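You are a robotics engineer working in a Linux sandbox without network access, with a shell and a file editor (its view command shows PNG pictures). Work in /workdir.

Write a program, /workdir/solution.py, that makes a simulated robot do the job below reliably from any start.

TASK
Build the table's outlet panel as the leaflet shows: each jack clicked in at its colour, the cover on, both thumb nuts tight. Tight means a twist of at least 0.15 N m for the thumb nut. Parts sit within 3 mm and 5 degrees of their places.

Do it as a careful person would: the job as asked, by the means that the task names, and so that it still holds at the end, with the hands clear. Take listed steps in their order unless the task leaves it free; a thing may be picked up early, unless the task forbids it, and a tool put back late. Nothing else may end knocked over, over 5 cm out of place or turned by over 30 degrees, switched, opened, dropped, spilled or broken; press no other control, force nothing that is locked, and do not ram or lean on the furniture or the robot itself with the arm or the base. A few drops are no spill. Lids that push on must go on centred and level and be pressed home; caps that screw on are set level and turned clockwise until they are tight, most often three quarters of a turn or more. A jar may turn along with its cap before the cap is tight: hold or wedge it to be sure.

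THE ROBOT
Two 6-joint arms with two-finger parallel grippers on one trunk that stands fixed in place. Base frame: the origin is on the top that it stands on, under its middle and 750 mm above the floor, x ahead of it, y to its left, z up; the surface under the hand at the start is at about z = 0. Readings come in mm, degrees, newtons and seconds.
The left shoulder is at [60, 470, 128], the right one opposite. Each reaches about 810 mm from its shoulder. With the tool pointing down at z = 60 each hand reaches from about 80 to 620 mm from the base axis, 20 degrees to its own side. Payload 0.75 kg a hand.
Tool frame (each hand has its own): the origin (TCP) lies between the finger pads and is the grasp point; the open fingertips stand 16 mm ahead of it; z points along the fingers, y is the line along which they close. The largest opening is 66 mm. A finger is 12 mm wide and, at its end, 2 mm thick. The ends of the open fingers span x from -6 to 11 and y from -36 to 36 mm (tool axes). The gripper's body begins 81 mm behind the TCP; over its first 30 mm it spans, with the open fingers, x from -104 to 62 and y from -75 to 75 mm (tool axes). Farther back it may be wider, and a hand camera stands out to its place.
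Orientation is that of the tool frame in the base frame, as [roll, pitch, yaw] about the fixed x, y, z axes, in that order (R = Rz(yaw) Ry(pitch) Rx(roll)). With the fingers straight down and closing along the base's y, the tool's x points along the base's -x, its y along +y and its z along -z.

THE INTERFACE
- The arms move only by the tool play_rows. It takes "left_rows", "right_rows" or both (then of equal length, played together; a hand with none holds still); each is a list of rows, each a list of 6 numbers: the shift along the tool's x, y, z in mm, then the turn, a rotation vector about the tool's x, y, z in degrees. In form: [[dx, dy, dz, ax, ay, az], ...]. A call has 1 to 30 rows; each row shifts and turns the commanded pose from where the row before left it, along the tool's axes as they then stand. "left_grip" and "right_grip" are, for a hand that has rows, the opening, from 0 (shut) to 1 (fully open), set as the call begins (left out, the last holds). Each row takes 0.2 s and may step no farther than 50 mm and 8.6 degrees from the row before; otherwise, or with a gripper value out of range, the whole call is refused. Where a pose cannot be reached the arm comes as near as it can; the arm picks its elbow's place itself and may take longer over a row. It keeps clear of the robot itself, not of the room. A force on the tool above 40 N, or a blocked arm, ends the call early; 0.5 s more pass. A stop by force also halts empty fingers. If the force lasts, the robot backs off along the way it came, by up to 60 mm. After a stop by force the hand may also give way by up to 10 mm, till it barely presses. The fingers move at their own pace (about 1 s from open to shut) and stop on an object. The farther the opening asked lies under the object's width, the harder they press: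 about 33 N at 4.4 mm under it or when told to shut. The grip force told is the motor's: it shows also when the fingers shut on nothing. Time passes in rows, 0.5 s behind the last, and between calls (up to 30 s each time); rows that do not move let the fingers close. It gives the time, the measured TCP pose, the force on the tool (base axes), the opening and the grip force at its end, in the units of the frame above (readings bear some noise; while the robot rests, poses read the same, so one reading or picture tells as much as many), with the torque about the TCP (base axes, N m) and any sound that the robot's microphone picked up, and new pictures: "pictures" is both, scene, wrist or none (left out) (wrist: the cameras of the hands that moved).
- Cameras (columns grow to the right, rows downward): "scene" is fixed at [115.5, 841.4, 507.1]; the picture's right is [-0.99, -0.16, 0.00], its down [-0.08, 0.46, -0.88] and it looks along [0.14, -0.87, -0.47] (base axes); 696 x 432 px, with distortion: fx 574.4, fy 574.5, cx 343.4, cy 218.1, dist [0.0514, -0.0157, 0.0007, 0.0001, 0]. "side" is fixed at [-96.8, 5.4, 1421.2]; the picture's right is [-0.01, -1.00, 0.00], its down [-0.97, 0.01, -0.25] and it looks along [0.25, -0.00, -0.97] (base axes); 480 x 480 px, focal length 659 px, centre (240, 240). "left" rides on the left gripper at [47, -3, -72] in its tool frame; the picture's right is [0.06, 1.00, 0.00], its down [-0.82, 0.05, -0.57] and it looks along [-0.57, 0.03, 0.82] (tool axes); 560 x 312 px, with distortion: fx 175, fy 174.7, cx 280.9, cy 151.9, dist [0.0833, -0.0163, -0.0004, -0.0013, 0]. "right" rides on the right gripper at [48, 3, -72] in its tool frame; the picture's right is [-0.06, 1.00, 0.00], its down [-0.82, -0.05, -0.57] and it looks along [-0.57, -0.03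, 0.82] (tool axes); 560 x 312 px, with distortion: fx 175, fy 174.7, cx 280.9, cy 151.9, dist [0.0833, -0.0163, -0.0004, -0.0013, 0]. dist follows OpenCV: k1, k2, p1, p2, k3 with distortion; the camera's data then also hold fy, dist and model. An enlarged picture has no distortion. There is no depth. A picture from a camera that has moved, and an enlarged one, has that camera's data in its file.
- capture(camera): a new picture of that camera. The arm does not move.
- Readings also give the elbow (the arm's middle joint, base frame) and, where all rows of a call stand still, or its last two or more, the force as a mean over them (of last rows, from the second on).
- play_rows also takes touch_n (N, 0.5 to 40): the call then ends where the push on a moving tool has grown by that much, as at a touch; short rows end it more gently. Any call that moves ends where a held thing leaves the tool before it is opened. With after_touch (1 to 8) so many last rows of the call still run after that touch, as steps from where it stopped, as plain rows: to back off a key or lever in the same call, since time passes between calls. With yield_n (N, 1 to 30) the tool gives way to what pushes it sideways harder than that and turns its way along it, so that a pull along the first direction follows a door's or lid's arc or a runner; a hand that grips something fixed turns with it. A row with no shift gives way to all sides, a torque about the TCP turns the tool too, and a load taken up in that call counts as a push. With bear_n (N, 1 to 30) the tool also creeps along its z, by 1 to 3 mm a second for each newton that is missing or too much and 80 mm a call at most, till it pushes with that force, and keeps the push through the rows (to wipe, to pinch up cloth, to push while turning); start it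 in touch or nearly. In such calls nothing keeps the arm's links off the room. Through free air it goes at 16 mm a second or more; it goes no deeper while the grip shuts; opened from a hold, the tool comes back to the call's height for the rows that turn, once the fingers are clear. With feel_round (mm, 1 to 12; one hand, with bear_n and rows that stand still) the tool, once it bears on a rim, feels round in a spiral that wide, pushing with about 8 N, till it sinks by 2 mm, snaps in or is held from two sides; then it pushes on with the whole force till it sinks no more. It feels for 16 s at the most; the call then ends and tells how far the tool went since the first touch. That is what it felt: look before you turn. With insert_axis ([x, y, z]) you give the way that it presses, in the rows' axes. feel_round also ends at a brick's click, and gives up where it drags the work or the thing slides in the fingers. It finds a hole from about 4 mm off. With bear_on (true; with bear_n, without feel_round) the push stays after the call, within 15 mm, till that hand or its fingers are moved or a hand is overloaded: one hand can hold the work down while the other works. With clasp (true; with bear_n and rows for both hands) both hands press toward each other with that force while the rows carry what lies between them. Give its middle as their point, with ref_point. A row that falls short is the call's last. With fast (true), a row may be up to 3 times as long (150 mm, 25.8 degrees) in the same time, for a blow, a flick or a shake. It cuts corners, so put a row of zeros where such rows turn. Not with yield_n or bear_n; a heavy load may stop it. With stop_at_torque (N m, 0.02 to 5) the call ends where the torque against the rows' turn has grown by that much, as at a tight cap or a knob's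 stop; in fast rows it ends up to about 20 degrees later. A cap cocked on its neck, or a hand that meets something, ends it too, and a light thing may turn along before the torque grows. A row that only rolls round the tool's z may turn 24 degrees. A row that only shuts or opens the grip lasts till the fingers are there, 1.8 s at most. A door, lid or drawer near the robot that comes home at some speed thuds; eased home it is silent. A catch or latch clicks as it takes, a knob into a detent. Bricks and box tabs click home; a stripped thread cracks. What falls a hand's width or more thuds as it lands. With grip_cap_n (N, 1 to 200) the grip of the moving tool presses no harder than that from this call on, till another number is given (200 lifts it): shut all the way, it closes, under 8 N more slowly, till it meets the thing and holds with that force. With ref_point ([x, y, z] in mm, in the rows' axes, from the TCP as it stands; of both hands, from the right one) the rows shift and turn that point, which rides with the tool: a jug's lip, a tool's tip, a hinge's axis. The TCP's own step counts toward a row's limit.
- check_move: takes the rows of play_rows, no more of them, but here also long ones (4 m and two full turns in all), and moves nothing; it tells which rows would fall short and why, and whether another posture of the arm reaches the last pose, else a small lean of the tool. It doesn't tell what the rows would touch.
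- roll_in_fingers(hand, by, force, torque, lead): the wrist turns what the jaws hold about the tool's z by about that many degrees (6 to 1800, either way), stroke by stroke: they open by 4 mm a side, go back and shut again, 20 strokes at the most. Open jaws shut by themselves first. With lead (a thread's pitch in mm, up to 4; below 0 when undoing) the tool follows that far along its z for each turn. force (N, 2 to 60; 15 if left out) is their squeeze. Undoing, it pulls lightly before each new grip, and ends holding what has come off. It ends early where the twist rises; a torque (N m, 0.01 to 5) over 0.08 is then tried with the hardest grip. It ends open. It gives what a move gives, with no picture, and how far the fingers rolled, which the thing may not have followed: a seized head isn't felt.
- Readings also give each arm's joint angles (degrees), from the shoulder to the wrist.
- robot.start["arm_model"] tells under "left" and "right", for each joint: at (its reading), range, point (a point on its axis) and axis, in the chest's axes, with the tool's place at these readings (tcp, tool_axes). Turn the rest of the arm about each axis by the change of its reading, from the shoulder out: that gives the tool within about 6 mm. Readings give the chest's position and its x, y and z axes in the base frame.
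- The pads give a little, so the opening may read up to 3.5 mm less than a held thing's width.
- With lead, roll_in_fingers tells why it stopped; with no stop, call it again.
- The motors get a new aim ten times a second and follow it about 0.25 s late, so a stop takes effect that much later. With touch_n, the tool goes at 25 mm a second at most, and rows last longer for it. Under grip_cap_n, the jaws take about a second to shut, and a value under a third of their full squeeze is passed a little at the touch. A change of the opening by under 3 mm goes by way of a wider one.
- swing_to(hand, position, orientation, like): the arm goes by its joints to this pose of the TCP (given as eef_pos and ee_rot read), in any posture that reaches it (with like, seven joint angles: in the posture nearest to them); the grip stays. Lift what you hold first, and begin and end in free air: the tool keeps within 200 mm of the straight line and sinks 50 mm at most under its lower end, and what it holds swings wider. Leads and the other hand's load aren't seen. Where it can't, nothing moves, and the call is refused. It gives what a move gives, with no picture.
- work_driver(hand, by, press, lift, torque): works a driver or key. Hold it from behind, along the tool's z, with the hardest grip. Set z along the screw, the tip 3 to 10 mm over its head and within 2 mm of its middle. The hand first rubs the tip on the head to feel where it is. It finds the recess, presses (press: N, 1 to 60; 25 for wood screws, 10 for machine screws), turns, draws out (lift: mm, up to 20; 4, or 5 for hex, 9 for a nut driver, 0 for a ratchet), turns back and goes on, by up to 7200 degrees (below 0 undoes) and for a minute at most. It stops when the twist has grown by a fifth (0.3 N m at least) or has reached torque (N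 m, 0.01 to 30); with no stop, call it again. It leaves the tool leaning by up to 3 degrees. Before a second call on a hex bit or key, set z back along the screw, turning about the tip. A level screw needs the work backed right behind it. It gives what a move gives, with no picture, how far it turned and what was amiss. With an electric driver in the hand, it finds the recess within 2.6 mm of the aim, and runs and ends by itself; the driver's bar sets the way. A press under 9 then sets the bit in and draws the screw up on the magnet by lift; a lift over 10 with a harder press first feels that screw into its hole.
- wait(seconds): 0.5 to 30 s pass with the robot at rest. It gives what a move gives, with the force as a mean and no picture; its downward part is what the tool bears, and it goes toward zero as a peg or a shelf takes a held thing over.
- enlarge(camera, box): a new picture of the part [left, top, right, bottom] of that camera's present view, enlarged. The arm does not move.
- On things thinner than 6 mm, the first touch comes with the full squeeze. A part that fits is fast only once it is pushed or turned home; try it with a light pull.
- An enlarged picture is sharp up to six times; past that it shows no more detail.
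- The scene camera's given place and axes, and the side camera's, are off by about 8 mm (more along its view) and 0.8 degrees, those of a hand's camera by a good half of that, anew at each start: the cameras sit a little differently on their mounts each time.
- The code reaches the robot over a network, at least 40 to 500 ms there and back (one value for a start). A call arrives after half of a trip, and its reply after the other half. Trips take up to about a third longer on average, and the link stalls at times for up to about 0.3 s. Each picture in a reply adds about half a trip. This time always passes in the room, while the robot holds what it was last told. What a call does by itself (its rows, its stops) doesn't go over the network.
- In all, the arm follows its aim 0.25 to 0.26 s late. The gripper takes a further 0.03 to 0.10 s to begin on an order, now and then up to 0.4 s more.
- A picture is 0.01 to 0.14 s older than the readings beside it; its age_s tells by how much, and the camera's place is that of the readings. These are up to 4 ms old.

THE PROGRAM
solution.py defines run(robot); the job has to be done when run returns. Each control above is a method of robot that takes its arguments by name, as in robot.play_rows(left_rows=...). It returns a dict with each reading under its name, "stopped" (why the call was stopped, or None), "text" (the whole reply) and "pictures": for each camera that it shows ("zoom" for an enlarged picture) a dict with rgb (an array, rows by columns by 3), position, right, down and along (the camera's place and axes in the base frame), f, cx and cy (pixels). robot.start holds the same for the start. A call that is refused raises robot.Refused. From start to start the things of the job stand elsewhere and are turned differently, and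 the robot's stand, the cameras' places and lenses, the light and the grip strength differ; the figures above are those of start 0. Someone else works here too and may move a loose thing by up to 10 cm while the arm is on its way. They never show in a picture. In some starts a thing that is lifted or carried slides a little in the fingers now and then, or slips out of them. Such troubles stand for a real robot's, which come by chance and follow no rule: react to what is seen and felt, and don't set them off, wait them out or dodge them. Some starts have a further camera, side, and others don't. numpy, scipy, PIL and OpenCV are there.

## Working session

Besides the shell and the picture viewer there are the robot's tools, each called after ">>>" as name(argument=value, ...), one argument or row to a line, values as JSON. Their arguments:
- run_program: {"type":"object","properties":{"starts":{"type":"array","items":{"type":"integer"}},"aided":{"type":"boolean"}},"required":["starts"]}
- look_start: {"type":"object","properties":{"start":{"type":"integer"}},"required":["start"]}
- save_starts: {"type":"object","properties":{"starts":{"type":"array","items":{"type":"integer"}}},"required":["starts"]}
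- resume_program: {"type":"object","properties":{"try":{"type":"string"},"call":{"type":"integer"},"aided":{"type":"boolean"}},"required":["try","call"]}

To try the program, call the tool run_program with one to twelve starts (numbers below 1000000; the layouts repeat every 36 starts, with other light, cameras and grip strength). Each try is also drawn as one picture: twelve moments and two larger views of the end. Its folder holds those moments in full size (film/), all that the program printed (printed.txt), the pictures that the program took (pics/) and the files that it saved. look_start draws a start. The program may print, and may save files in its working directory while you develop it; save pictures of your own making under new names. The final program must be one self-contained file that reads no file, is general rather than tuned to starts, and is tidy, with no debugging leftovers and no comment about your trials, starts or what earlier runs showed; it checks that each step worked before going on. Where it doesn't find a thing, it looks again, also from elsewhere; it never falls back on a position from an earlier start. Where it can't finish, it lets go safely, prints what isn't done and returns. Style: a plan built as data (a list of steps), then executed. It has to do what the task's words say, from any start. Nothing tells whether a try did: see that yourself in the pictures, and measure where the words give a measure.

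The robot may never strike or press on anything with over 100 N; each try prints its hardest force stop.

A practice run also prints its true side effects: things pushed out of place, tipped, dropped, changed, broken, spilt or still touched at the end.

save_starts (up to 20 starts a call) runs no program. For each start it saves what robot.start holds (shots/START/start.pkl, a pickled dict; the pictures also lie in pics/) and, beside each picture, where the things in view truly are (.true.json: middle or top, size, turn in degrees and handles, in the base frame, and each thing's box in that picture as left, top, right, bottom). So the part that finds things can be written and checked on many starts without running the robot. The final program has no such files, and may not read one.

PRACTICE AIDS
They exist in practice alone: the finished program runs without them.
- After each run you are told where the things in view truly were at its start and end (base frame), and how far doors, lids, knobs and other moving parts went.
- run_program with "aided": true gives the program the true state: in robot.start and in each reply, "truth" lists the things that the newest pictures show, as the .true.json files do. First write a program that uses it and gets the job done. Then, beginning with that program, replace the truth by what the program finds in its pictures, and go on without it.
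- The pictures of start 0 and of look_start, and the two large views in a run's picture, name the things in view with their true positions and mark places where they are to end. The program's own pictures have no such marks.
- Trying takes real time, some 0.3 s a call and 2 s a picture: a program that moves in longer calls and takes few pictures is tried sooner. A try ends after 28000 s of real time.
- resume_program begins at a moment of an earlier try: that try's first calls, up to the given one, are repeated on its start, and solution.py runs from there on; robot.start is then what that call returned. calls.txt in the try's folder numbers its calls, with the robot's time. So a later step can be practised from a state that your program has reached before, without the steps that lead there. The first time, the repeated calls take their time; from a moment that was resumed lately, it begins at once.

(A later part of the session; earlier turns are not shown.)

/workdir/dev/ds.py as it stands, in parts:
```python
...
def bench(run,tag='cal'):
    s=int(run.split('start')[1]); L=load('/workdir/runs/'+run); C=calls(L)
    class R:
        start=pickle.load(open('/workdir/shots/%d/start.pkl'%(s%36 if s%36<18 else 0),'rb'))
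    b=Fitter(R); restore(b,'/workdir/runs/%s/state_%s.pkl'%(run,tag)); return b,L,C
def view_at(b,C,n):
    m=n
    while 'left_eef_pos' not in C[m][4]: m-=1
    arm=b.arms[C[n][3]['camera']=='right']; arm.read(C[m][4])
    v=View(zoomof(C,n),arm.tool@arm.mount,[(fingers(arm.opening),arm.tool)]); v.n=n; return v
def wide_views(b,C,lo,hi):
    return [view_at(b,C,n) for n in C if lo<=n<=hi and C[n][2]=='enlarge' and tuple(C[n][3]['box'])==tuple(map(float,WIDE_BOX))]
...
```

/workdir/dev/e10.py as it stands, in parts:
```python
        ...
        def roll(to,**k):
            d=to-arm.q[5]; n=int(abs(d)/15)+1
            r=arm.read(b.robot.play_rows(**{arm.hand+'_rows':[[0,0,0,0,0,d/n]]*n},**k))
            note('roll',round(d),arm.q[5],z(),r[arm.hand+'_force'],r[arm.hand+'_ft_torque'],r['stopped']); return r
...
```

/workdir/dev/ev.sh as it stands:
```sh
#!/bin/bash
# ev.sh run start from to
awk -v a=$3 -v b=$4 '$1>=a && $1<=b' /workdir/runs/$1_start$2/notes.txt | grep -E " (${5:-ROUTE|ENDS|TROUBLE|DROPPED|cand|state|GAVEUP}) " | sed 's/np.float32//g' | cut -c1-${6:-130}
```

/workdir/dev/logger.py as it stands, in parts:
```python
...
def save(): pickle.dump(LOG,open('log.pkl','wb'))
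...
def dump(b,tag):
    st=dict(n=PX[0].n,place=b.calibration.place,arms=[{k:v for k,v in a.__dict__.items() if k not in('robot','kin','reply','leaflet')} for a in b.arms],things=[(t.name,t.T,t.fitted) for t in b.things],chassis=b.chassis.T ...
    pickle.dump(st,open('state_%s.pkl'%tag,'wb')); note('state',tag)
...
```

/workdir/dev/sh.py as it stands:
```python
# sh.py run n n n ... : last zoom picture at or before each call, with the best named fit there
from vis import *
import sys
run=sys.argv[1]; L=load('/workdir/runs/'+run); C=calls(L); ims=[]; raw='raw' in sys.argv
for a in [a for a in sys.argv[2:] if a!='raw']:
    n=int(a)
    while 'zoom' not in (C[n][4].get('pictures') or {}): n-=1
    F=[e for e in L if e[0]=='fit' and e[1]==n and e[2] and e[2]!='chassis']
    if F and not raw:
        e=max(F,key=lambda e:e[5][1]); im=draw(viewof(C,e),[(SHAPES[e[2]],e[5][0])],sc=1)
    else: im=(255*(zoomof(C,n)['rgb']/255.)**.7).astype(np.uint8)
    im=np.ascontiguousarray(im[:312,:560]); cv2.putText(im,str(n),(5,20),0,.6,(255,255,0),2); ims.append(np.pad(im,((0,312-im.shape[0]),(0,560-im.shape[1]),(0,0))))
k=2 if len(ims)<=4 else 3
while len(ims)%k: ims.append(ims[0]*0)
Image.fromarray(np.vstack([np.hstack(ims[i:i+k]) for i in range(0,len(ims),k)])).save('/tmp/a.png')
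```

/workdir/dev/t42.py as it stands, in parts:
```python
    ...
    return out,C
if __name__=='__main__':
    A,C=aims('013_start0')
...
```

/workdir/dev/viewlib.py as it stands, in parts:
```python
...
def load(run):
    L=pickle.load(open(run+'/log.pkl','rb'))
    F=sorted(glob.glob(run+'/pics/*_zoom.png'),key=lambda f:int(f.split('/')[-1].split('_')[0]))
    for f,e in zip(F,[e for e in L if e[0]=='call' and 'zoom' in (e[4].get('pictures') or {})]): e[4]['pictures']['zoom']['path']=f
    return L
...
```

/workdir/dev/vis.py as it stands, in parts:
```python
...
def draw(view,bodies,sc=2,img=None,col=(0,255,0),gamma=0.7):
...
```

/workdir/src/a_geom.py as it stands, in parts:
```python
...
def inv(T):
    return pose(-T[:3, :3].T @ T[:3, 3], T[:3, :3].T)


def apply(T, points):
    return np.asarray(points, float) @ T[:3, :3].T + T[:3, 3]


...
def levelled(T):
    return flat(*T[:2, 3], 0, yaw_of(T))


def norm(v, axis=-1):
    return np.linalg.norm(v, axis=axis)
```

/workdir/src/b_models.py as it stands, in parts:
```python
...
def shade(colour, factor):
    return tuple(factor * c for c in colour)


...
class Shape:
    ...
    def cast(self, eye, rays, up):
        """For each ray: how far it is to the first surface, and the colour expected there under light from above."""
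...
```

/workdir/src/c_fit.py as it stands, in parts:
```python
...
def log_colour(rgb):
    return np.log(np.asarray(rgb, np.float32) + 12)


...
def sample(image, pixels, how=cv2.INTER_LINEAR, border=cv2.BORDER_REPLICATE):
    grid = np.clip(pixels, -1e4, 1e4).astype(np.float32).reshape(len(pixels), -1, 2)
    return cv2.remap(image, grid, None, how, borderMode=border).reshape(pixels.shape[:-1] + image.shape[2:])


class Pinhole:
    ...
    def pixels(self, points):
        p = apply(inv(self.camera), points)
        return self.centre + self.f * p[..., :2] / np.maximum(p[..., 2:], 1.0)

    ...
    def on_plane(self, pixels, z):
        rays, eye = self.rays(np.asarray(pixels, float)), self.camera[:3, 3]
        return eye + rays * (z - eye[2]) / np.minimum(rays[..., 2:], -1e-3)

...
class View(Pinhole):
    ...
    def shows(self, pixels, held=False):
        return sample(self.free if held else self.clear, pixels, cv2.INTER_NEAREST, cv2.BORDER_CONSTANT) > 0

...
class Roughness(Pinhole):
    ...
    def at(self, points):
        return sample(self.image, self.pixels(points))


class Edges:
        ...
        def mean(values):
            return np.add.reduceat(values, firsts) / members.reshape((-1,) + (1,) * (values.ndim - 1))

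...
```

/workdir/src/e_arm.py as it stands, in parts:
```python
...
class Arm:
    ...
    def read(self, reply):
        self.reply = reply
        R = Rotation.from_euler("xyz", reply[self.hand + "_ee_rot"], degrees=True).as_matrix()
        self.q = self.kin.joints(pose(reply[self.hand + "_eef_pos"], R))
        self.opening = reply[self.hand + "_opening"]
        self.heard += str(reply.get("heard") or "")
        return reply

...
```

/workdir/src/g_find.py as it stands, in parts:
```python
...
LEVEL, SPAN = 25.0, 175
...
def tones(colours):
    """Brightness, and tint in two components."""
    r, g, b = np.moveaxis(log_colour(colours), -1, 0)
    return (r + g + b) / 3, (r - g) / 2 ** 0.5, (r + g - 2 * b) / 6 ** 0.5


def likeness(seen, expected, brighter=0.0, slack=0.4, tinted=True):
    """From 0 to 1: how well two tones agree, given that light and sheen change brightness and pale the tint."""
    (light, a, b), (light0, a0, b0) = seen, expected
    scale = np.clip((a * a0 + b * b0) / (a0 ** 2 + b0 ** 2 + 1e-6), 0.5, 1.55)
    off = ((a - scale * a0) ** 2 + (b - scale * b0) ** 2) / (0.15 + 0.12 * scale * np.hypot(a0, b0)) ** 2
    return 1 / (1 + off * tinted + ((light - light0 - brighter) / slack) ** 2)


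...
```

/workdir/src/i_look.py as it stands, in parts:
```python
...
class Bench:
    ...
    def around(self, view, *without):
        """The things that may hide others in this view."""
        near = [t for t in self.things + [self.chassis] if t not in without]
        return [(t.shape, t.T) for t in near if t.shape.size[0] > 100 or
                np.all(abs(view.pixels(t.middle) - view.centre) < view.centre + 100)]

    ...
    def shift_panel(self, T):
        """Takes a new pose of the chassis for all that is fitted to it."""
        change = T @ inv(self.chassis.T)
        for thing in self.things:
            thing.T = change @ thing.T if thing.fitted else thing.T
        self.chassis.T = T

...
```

View /tmp/a.png

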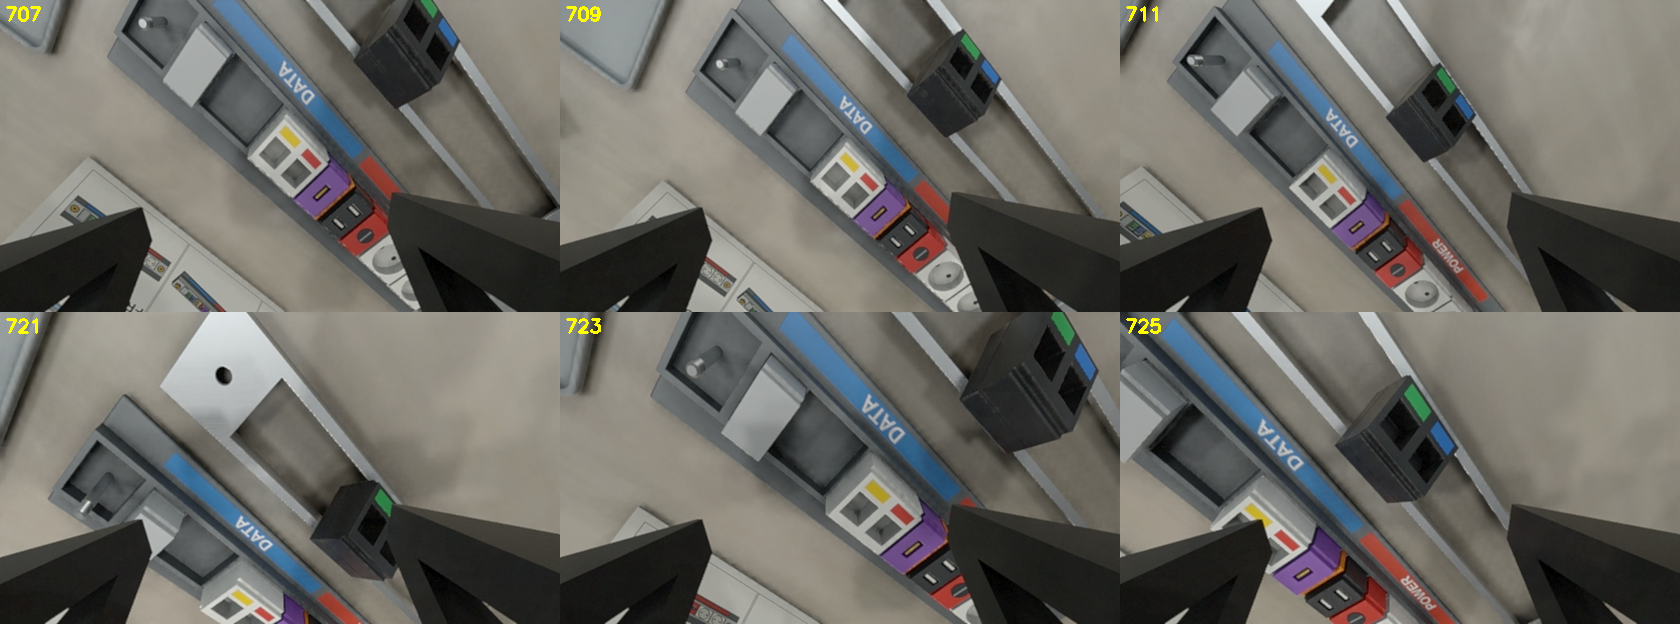

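```bash
cd /workdir/dev; awk '$1>=740 && $1<=995' ../runs/027_start13/notes.txt | grep -vE " (chassis|base|cand) " | cut -c1-150 | head -40; python3 sh.py 027_start13 raw 769 878 881 890 893 993
```

```text
740 1271 reply play_rows stopped in row 17 (right hand): the held thing left the tool; the commanded pose is now the measured one []
740 1271 TROUBLE the right arm was stopped: stopped in row 17 (right hand): the held thing left the tool; the commanded pose is now the measured one
747 1281 panel ['0.79', '0.24'] [ 0.   0.3  0.4 -0.1 -0.2  0.1]
749 1290 reloc yellow jack 0.24 [-2.  -5.2  0.5  0.1 -0.   0.2]
875 1634 ROUTE yellow jack right 0 17.0 2 True [ 365.  -229.2] lean 0 0 
880 1658 reloc yellow jack 0.58 [-5.  -0.  -1.3  0.2 -0.1 -4. ]
882 1662 reloc yellow jack 0.60 [-0.9  0.2 -0.2  0.8 -0.5 -0.6]
882 1662 over [-0.   1.5 -1.7  0.8  0.6 -0.6]
884 1665 reloc yellow jack 0.58 [-0.  -0.1  0.3 -0.  -0.5 -0.5]
884 1665 over [-0.2  0.2 -0.7 -0.   0.6 -0.7]
887 1670 shut 16.4 17.0 [-0.4 -0.3  1.8 -0.2  0.1 -0.1]
894 1678   wide 0.45 0.80 [ 5.2 -0.3 -1.2  0.  -9.6  0. ]
894 1678   hold 0.80 [0. 0. 0. 0. 0. 0.]
896 1684   hold 0.70 [ 0.   0.  -0.1 -0.   0.   0. ]
896 1684   miss [ 0.4  0.8 22.7  0.1  0.  -0.1]
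898 1690   hold 0.71 [ 0.   0.2 -0.1 -0.   0.1  0. ]
898 1690   miss [-0.  -0.1 22.6  0.3  0.2 -0.1]
899 1694 down yellow jack [0.  0.2] [-4.5  3.3 17.7  1.1  1.   0.3] [2.3, 2.6, 14.9] False
904 1700   wide 0.51 0.54 [ 6.5  0.2  1.7 -0.   3.3  0. ]
904 1700   hold 0.54 [0. 0. 0. 0. 0. 0.]
906 1707   hold 0.44 [0. 0. 0. 0. 0. 0.]
906 1707 down yellow jack [0.  0.2] [ 0.4  0.1 23.6 -0.2  0.2 -0.1] [1.4, 0.7, 4.0] None
913 1715   wide 0.47 0.51 [-0.2 -0.   0.8 -0.  -3.1  0.1]
913 1715   hold 0.51 [0. 0. 0. 0. 0. 0.]
915 1721   hold 0.49 [0. 0. 0. 0. 0. 0.]
915 1721 down yellow jack [0.  0.2] [ 0.8  0.1 22.6 -0.2  0.  -0.4] [1.9, 0.3, 4.9] None
920 1728   wide 0.64 0.65 [ 0.1  0.  -0.2 -0.  -0.2  0.1]
920 1728   hold 0.64 [-0.   0.  -0.1 -0.   0.1  0. ]
922 1734   hold 0.66 [-0.1 -0.  -0.1 -0.   0.1  0.1]
922 1734   miss [-0.6  0.1 23.1  0.  -0.1  0.3]
924 1739   hold 0.63 [-0.1 -0.1 -0.1 -0.1  0.2  0.1]
924 1739   miss [ 0.3  1.4 22.6  0.2 -0.2 -0.2]
926 1745   hold 0.63 [-0.1  0.  -0.1 -0.1  0.1  0.1]
926 1745   miss [ 0.2 -0.1 23.3  0.3  0.1  0. ]
927 1749 down yellow jack [0.  0.2] [-6.  -0.2 14.3  0.2  0.9  0. ] [0.4, 1.6, 13.3] False
934 1757   wide 0.51 0.69 [ 0.7  0.2 -1.5 -0.   3.3  0.2]
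934 1757   hold 0.69 [0. 0. 0. 0. 0. 0.]
936 1764   hold 0.68 [ 0.1 -0.1 -0.1  0.  -0.   0.1]
936 1764   miss [-0.2  0.1 23.   0.1  0.3 -0.1]
937 1768 down yellow jack [0.  0.2] [-3.2  1.8 15.6  0.7  0.9 -0. ] [0.4, 1.0, 14.2] False
```

View /tmp/a.png

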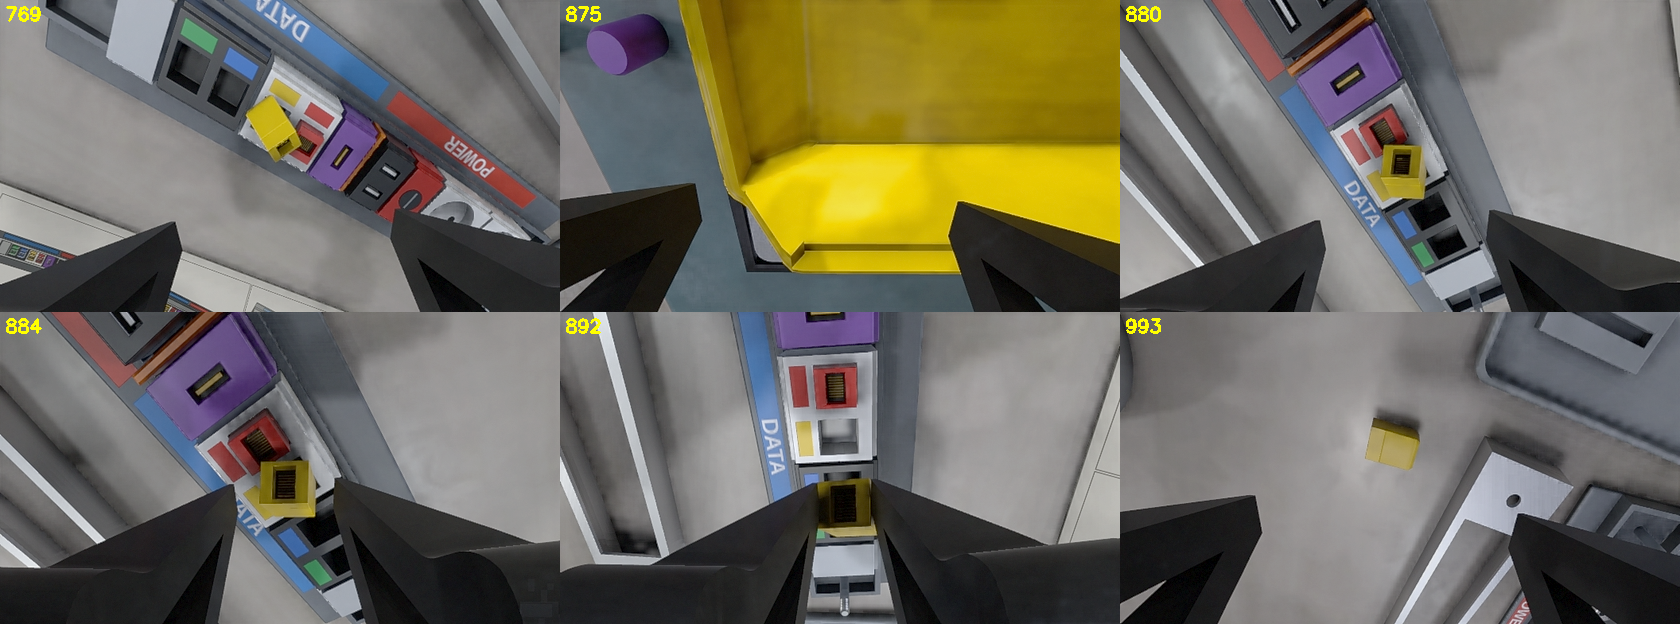

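```bash
cd /workdir/dev; cat > t99.py <<'E'
from ds import *
import re
CASES=[]
for d in sorted(glob.glob('/workdir/runs/02[167]_start*')):
    run=d.split('/')[-1]; N=[l.split() for l in open(d+'/notes.txt') if l[0].isdigit()]
    for i,w in enumerate(N):
        if len(w)>2 and w[2]=='TROUBLE' and ('left the tool' in ' '.join(w) or 'left the fingers' in ' '.join(w)):
            n=int(w[0]); tag=[v[3] for v in N[:i] if len(v)>2 and v[2]=='state'][-1]
            r=[v for v in N[:i] if len(v)>2 and v[2]=='ROUTE'][-1]; name=re.match(r'(.*) (left|right)',' '.join(r[3:]))[1]
            b,L,C=bench(run,tag)
            end=min([int(v[0]) for v in N[i+1:] if len(v)>2 and v[2] in('ROUTE','TROUBLE','ENDS')]+[n+40])
            V=wide_views(b,C,n,end)
            far=[v for v in V if norm(v.on_plane(v.centre,20)-v.camera[:3,3])>260][:5]
            near=[v for v in V if norm(v.on_plane(v.centre,20)-v.camera[:3,3])<260]
            h='left' if 'left_rows' in C[n][3] else 'right'; at=np.array(C[n][4][h+'_eef_pos'])
            pk=[v for v in N[:i] if len(v)>2 and v[2]=='shut'][-1]; frm=np.array(C[int(pk[0])][4][h+'_eef_pos'])
            c=[v for v in N[i:] if len(v)>2 and v[2]=='cand' and int(v[0])<=end][:1]
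            print(len(CASES),run,n,tag,name,frm.round(),at.round(),[v.n for v in far],[v.n for v in near],' '.join(c[0][-7:]) if c else '')
            CASES.append((run,n,tag,name,frm,at,[v.n for v in far],[v.n for v in near]))
pickle.dump(CASES,open('/tmp/cases.pkl','wb'))
E
python3 t99.py
```

```text
0 021_start8 651 14 cover [298. -13.  18.] [300. -13.  84.] [660, 662, 664] [] cover [288.4 -19.1 9.2] 0.78 0.78 True
1 021_start9 470 7 black carrier [499. 171.  32.] [362.  58. 107.] [481, 483, 485, 487, 489] [] carrier [413. 104. 22.6] 0.39 0.49 False
2 026_start10 154 cal mains [193. 156.  32.] [331. 104. 120.] [163, 165, 167, 169, 171] [] [279.6 149.7 39.6] 0.62 0.72 94 True
3 026_start10 449 cal black carrier [290. 348.  39.] [296. 261. 114.] [458, 460, 463] [] [292.1 310. 21.9] 0.81 0.81 0 False
4 026_start10 7195 cal end block [ 490. -169.   32.] [ 441. -172.  117.] [7204, 7206, 7208] [] -183.8 16. ] 0.93 0.93 0 False
5 026_start11 179 cal charger [175. 217.  33.] [228. 141. 117.] [188, 190, 192] [] [227.2 143.1 17.5] 0.88 0.88 0 False
6 026_start11 324 4 white carrier [532. 291.  31.] [441. 151. 110.] [333, 335, 337] [] [499.3 213.8 26.6] 0.90 0.90 0 False
7 026_start11 5311 13 end block [167.   1.  32.] [167.   0.  79.] [5321, 5324, 5332] [] [176.1 -0.7 17.4] 0.84 0.84 0 False
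8 026_start12 345 1 mains [186. 366.  32.] [165.  -0. 106.] [358, 361, 364] [] [187.3 42.7 18.6] 0.78 0.78 0 False
9 026_start12 517 7 yellow jack [ 337. -342.   36.] [ 395. -203.  118.] [526, 528, 530] [532] 323.6 -226.3 16.5] 0.80 0.81 87 True
10 026_start12 1698 13 end block [ 215. -288.   32.] [ 228. -253.  110.] [1708, 1711, 1714, 1719, 1723] [1717, 1721] -303.4 13. ] 0.41 0.41 12 True
11 026_start13 159 cal video [386. 165.  38.] [313.  73. 115.] [170, 172, 174] [] [359.5 128.9 21.1] 0.85 0.85 0 False
12 026_start13 1141 5 black carrier [178. -18.  34.] [178. -18.  95.] [1152, 1155, 1158] [1161] [152.4 -49. 22.7] 0.83 0.80 82 True
13 026_start13 1376 8 blue jack [ 266. -639.   37.] [ 380. -491.  117.] [1385, 1387, 1390] [1393] 330.6 -532.4 12.7] 0.80 0.75 85 True
14 026_start14 155 cal blank [139. 188.  32.] [138.  72. 114.] [167, 170, 173, 175] [] [239.5 87.6 31.6] 0.83 0.78 90 False
15 026_start14 408 cal black carrier [119. 238.  32.] [120. 238.  87.] [420, 423, 426] [] [126.6 229.1 16.8] 0.86 0.86 0 False
16 026_start14 1624 12 cover [248. -80.  25.] [352. -73. 112.] [1633, 1635, 1637, 1639, 1641] [] [554.1 -14.2 28.9] 0.53 0.53 32 True
17 026_start14 2539 12 nut [ 346. -337.   24.] [ 350. -264.  115.] [2548, 2550, 2552, 2556, 2558] [2554] -270. 7. ] 0.40 0.40 1 True
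18 026_start6 222 2 charger [201. 164.  32.] [354.  24. 119.] [231, 233, 235] [237] [344.5 58.9 12.9] 0.71 0.79 89 True
19 026_start6 1627 2 cover [290. -29.  21.] [304. -26. 101.] [1636, 1638, 1640] [] [295.1 -28.2 9.3] 0.80 0.80 0 False
20 026_start6 1688 15 nut [ 383. -279.   24.] [289. -64.  99.] [1697, 1699, 1701, 1703, 1706] [1713] 279.3 -171.3 10.5] 0.75 0.74 180 False
21 026_start7 1766 15 nut [ 329. -344.   24.] [ 346. -263.  116.] [1775, 1777, 1779, 1783, 1785] [1781] 349.9 -265.2 10.5] 0.36 0.36 178 True
22 026_start9 154 cal barrier [253. 175.  34.] [293.  88. 109.] [165, 167, 169] [171] [292. 141. 10.6] 0.79 0.76 79 True
23 026_start9 407 0 fuse [128.  34.  33.] [141.  25. 110.] [417, 420, 428] [] [130.3 23.2 19.3] 0.83 0.83 0 False
24 026_start9 808 3 black carrier [175.   4.  26.] [176.   3.  72.] [819, 822, 825, 828, 830] [] [177. 13.1 27.2] 0.77 0.74 90 False
25 027_start11 455 6 white carrier [538. 296.  34.] [537. 297.  82.] [464, 466, 468] [] 291.5 19. ] 0.84 0.84 0 False
26 027_start13 740 9 yellow jack [ 184. -363.   38.] [ 367. -218.  120.] [749, 751, 753, 755, 757] [759] 569.1 -318.6 23.6] 0.62 0.19 9 True
27 027_start14 744 12 end block [  89. -238.   33.] [ 162. -213.  116.] [754, 757, 760] [763] 186. -217.3 17.7] 0.78 0.92 0 False
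28 027_start15 698 7 black carrier [148.   0.  28.] [ 389. -111.  116.] [707, 709, 711, 713, 715] [] 412. -137.8 31.9] 0.40 0.40 106 True
29 027_start9 1059 14 cover [240. -72.  24.] [350. -80. 117.] [1068, 1070, 1072, 1074, 1076] [] [260.2 -82.6 11.2] 0.78 0.78 0 False
```

```bash
cd /workdir/dev; cat > fall.py <<'E'
CORNERS = np.array(list(product((-0.5, 0.5), repeat=3)))
SIDES = np.array([(a, b) for a, b in product(range(8), repeat=2) if b - a in (1, 2, 4) and not a & (b - a)])
SQUARE_TURNS = Rotation.create_group("O").as_matrix()


class Evidence(Pinhole):
    """A view's edges, and where it shows a lost part's colour that the known things do not account for."""

    def __init__(self, view, shape, known):
        super().__init__(view.camera, view.f, view.centre)
        height, width = view.clear.shape
        grid = np.stack(np.meshgrid(np.arange(1, width, 3.0), np.arange(1, height, 3.0)), -1)
        depth, expected = (cv2.resize(np.float32(a).reshape(*grid.shape[:2], -1), (width, height), interpolation=cv2.INTER_NEAREST)
                           for a in view.cast(known, grid.reshape(-1, 2)))
        seen = tones(view.smooth * view.gain)
        own = np.maximum(*(likeness(seen, tones(shade(shape.main_colour, light)), slack=0.35) for light in (1, 0.6)))
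        explained = np.max([likeness(seen, tones(np.roll(expected, shift, (0, 1))), -0.1, 0.45) for shift in product((-2, 2), repeat=2)], 0)
        self.new, self.clear = np.float32(own * (1.15 - explained)) * view.clear, view.clear
        self.depth = np.minimum(maximum_filter(depth, 5), 1e4) * view.clear
        dy, dx = np.gradient(cv2.GaussianBlur(log_colour(view.smooth), (0, 0), 0.6), axis=(0, 1))
        edge = ((dx + 1j * dy) ** 2).sum(2)
        edge = edge / (abs(edge) + 0.003) * view.clear
        self.maps = {blur: np.dstack([cv2.GaussianBlur(np.float32(a), (0, 0), blur) * gain for a, gain in
                                      ((edge.real, 0.6 + 0.4 * blur), (edge.imag, 0.6 + 0.4 * blur), (self.new, 1))] + [self.depth]) for blur in BLURS}

    def blob(self, points, radius):
        """How well the colour marks a round thing at each point; NaN where the view does not show it."""
        radius *= self.f / norm(self.on_plane(self.centre, LEVEL) - self.camera[:3, 3])
        inner, outer = (cv2.GaussianBlur(self.new, (0, 0), k * radius) / (cv2.GaussianBlur(np.float32(self.clear), (0, 0), k * radius) + 0.05) for k in (0.5, 1.5))
        uv = self.pixels(points)
        shown = sample(self.depth, uv, cv2.INTER_NEAREST, cv2.BORDER_CONSTANT) > (points - self.camera[:3, 3]) @ self.camera[:3, 2] - 5
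        return np.where(shown, sample(inner - 0.7 * outer, uv), np.nan)

    def score(self, size, middles, turns, blur):
        """For boxes of this size: how well their outlines and insides agree with the view, and how much of them it shows."""
        corners = apply(inv(self.camera), middles[:, None] + (CORNERS * size) @ turns.transpose(0, 2, 1)).astype(np.float32)
        corners[..., :2] = self.centre + self.f * corners[..., :2] / np.maximum(corners[..., 2:], 1)
        eye = np.einsum("nji,nj->ni", turns, self.camera[:3, 3] - middles) / size
        faces = (eye[:, None] * np.sign(CORNERS[SIDES].mean(1)) > 0.5).sum(2)
        a, b, mid = corners[:, SIDES[:, 0]], corners[:, SIDES[:, 1]], corners.mean(1)[:, None, None]
        points = a[:, :, None] + (b - a)[:, :, None] * np.float32([0.15, 0.38, 0.62, 0.85])[:, None]
        on, inside, outside = (sample(self.maps[blur], mid[..., :2] + k * (points[:, :, ::every] - mid)[..., :2], border=cv2.BORDER_CONSTANT)
                               for k, every in ((1, 1), (0.7, 3), (1.3, 3)))
        way = (b - a)[..., 0] + 1j * (b - a)[..., 1]
        length, way = abs(way), way ** 2 / (abs(way) ** 2 + 1e-6)
        shown = on[..., 3] > points[..., 2] - 4
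        edges = -((on[..., 0] * way.real[..., None] + on[..., 1] * way.imag[..., None]) * shown).mean(2)
        shown = shown.mean(2)
        outline, inner = length * (faces == 1), length * (faces == 2)
        colour = (inside[..., 2] - 0.7 * outside[..., 2]).mean(2) * shown
        total = outline.sum(1) + 1e-6
        return ((edges + WC * colour) * outline + 0.6 * edges * inner).sum(1) / (total + 0.6 * inner.sum(1)), (outline * (on[..., 3] > 0).mean(2)).sum(1) / total


BLURS, WC = (3.0, 2.0, 1.2), 1.0


def tumble(evidence, size, near, rng):
    """The box near this point, turned any way, that agrees best with the views: (score, middle, turn)."""
    middles, turns = near + rng.normal(0, size.mean() / 9, (4000, 3)) * (1, 1, 1.5), Rotation.random(4000, rng).as_matrix()
    for blur, keep, angle in zip(np.repeat(BLURS, 2), (100, 50, 25, 12, 6, 1), (9, 7, 5, 3, 2, 0)):
        scores, shown = np.sum([e.score(size, middles, turns, blur) for e in evidence], 0)
        scores = scores / (shown + 0.3) - np.maximum(abs(turns[:, 2]) @ size / 2 - middles[:, 2] - 2, 0) / 20
        best = np.argsort(-scores)[:keep]
        if angle:
            parents, noise = np.resize(best, 1200), rng.standard_normal((2, 1200, 3)) * (np.arange(1200) >= keep)[:, None]
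            middles = middles[parents] + noise[0] * angle / 3 * (1, 1, 1.5)
            turns = turns[parents] @ Rotation.from_rotvec(noise[1] * angle, degrees=True).as_matrix()
    return scores[best[0]], middles[best[0]], turns[best[0]]


def blobs(evidence, size, count):
    """The points at which the views agree best on a patch of the lost part's colour."""
    centres = np.array([e.on_plane(e.centre, LEVEL)[:2] for e in evidence])
    grid = np.stack(np.meshgrid(*(np.arange(lo - 200, hi + 200, 5) for lo, hi in zip(centres.min(0), centres.max(0))),
                                np.arange(size.min() / 2 + 2, 66, 8), indexing="ij"), -1)
    seen = np.array([e.blob(grid, size.mean() / 2) for e in evidence])
    score = np.nansum(seen, 0) / (np.isfinite(seen).sum(0) + 0.5) - 0.0003 * grid[..., 2]
    peaks = (score == maximum_filter(score, (7, 7, 99))) & (score > 0.02)
    return [(s,p) for s,p in zip(np.sort(-score[peaks]),grid[peaks][np.argsort(-score[peaks])][:count])]
E
cat > t100.py <<'E'
from ds import *
import sys,time
exec(open('fall.py').read())
CASES=pickle.load(open('/tmp/cases.pkl','rb'))
def case(i):
    run,n,tag,name,frm,at,far,near=CASES[i]; b,L,C=bench(run,tag)
    P=[e for e in L if e[0]=='fit' and e[2] is None and n<e[1]<far[0] and len(e[7])==0]
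    if P: b.shift_panel(levelled(max(P,key=lambda e:e[5][1])[5][0]))
    c=[t for t in b.things if t.name==name and not t.fitted]; lost=min(c,key=lambda t:norm(t.middle-frm))
    return b,lost,[view_at(b,C,k) for k in far],[view_at(b,C,k) for k in near]
if __name__=='__main__':
  rows=[]
  for i in map(int,sys.argv[1:]):
    b,lost,V,W=case(i); t0=time.time(); sh=lost.shape
    E=[Evidence(v,sh,b.around(v,lost)) for v in V]; t1=time.time()
    B=blobs(E,sh.size,4); t2=time.time(); rng=np.random.default_rng(0); R=[]
    for s,p in B: R.append(tumble(E,sh.size,p,rng)+(s,p))
    R.sort(key=lambda r:-r[0]); t3=time.time()
    print(i,lost.name,'t %.1f %.1f %.1f'%(t1-t0,t2-t1,t3-t2),' | '.join('%.2f %s l%d b%.2f d%d'%(r[0],r[1].round().astype(int),np.degrees(np.arccos(abs(r[2][2]).max())),-r[3],norm(r[4]-r[1])) for r in R))
    s,m,Rr=R[0][:3]; ims=[]
    for v,e in list(zip(V,E))[:3]:
        im=draw(v,[],sc=2); c=v.pixels(m+(CORNERS*sh.size)@Rr.T)*2+.5
        for a,bb in SIDES: cv2.line(im,tuple((c[a]*16).astype(int)),tuple((c[bb]*16).astype(int)),(0,255,0),1,cv2.LINE_AA,4)
        u=np.clip((v.pixels(m)*2).astype(int),0,np.array(im.shape[1::-1])); r=80
        ims.append(np.pad(im,((r,r),(r,r),(0,0)))[u[1]:u[1]+2*r,u[0]:u[0]+2*r])
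    ims=np.ascontiguousarray(np.hstack(ims)); cv2.putText(ims,str(i),(3,16),0,.6,(255,255,0),2); rows.append(ims)
  while len(rows)%3: rows.append(rows[0]*0)
  Image.fromarray(np.vstack([np.hstack(rows[i:i+3]) for i in range(0,len(rows),3)])).save('/tmp/a.png')
E
OMP_NUM_THREADS=1 python3 t100.py 1 2 9 10 12 13 14 17 18 20 21 22 24 26 28
```

```text
1 black carrier t 1.7 0.3 3.4 0.92 [413 103  24] l5 b0.24 d19 | 0.85 [408 103  35] l8 b0.29 d19 | 0.79 [354  82  29] l13 b0.26 d17 | 0.76 [ 341 -141   47] l44 b0.16 d10
2 mains t 2.1 0.3 3.6 0.73 [377 -74  30] l15 b0.10 d13 | 0.69 [333 113  31] l13 b0.27 d14 | 0.67 [544 172  33] l27 b0.10 d18 | 0.34 [432 -22  37] l22 b0.14 d18
9 yellow jack t 0.9 0.2 2.6 1.51 [ 323 -225    8] l4 b0.49 d4 | 0.72 [ 400 -126   47] l28 b0.08 d11 | 0.63 [ 424 -340   17] l39 b0.12 d11 | 0.32 [ 317 -126   14] l7 b0.06 d6
10 end block t 2.1 0.3 4.0 0.87 [ 178 -314   22] l5 b0.15 d12 | 0.73 [ 285 -192   24] l31 b0.19 d18 | 0.51 [ 295 -322   18] l12 b0.16 d3 | 0.44 [ 290 -106   27] l24 b0.14 d23
12 black carrier t 1.0 0.2 2.7 1.00 [152 -48  21] l5 b0.20 d17 | 0.65 [-27 -12  38] l28 b0.28 d18 | 0.65 [18 -3 81] l37 b0.24 d21 | 0.56 [-49   8  28] l20 b0.25 d22
13 blue jack t 0.9 0.1 1.8 1.27 [ 331 -533   16] l9 b0.38 d12 | 0.73 [ 329 -310   17] l25 b0.10 d10 | 0.64 [ 330 -303   10] l10 b0.10 d13 | 0.42 [ 301 -563   12] l21 b0.09 d12
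14 blank t 1.5 0.3 2.3 0.56 [235 159  16] l12 b0.14 d9 | 0.49 [40  1 35] l42 b0.14 d28 | 0.41 [-5 40 29] l39 b0.13 d27 | 0.37 [190 -47  29] l33 b0.19 d16
17 nut t 1.3 0.2 2.9 0.62 [ 356 -271   22] l7 b0.45 d21 | 0.59 [ 522 -243   52] l36 b0.08 d8 | 0.38 [ 338 -186   47] l34 b0.07 d14 | 0.14 [ 223 -161   39] l18 b0.07 d23
18 charger t 0.8 0.1 2.6 0.83 [403 144  33] l26 b0.24 d21 | 0.78 [342  64  27] l19 b0.27 d17 | 0.73 [401 103  46] l2 b0.20 d15 | 0.64 [ 283 -180   23] l38 b0.29 d12
20 nut t 1.4 0.2 3.6 0.58 [ 605 -153   18] l48 b0.10 d11 | 0.52 [ 607 -175   12] l40 b0.10 d13 | 0.48 [382  80  32] l40 b0.10 d6 | 0.43 [379  28  27] l27 b0.10 d3
21 nut t 1.4 0.3 3.1 0.63 [ 351 -265    8] l9 b0.18 d8 | 0.63 [ 557 -256   45] l50 b0.08 d4 | 0.56 [ 328 -397   14] l19 b0.09 d6 | 0.53 [ 572 -129   16] l28 b0.07 d10
22 barrier t 0.8 0.1 1.7 1.52 [292 142  12] l5 b0.43 d16 | 0.62 [490 150  22] l5 b0.05 d20 | 0.56 [119  39  27] l30 b0.09 d22 | 0.50 [143  92  40] l26 b0.09 d6
24 black carrier t 1.3 0.3 3.8 1.19 [177  16  24] l11 b0.46 d10 | 0.74 [338 -79  39] l25 b0.24 d23 | 0.59 [-21  19  30] l24 b0.30 d19 | 0.54 [39  3 27] l19 b0.25 d15
26 yellow jack t 1.8 0.4 4.3 1.24 [ 365 -226   58] l13 b0.32 d10 | 0.71 [ 546 -317   47] l36 b0.15 d6 | 0.63 [ 541 -269   36] l32 b0.18 d16 | 0.58 [729 -74  17] l35 b0.15 d10
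28 black carrier t 1.6 0.3 3.6 0.90 [313 -76  30] l36 b0.37 d17 | 0.82 [ 409 -134   31] l9 b0.17 d23 | 0.72 [ 446 -262   45] l28 b0.17 d28 | 0.57 [ 559 -170   67] l26 b0.20 d8
```

View /tmp/a.png

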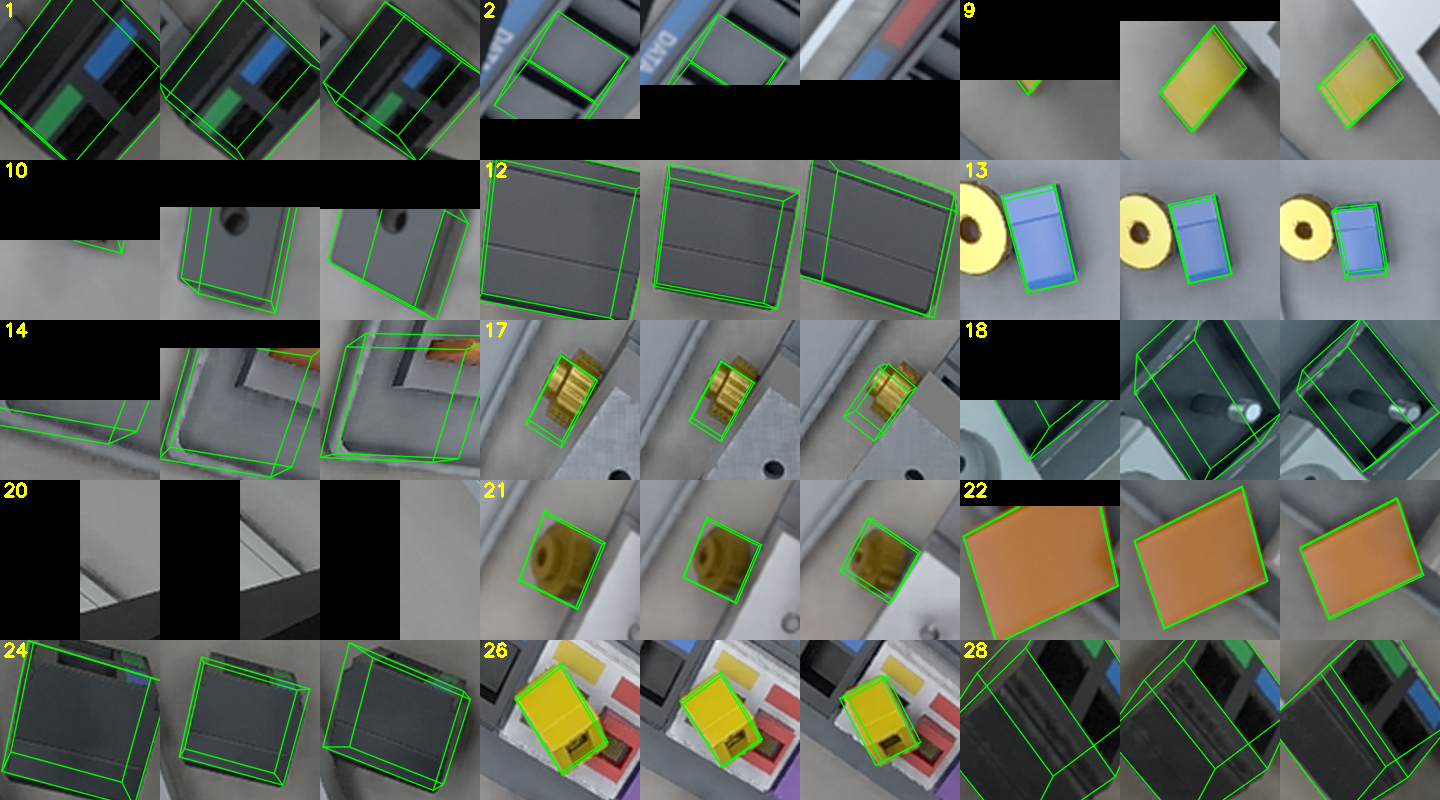

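```bash
cd /workdir/dev; python3 sh.py 026_start14 raw 1633 1635 1637 1639 1641 167; ./ev.sh 026 14 1620 2540 | head -12
```

```text
1624 1706 DROPPED 15 [351.9, -73.2, 111.7]
1624 1706 TROUBLE the right arm was stopped: the thing left the tool (injected)
1637 1724 cand cover [554.1 -14.2  28.9] 0.53 0.53 32 True
1637 1724 cand cover [ 504.9 -346.8   14.2] 0.48 0.48 0 False
1637 1724 cand cover [ 414.  -161.4   10.7] 0.40 0.40 12 True
1643 1760 cand cover [ 554.7 -356.    19.2] 0.56 0.56 0 False
1643 1760 cand cover [554.1 -14.2  28.9] 0.51 0.51 32 True
1643 1760 cand cover [ 504.9 -346.8   14.2] 0.44 0.44 0 False
1745 1888 cand cover [ 421.5 -314.1   13.7] 0.38 0.38 0 False
1745 1888 TROUBLE the cover was not found
1759 1937 cand cover [558.5 -16.1  18.1] 0.57 0.57 23 True
1759 1937 cand cover [ 683.2 -214.9   14.1] 0.42 0.42 0 False
```

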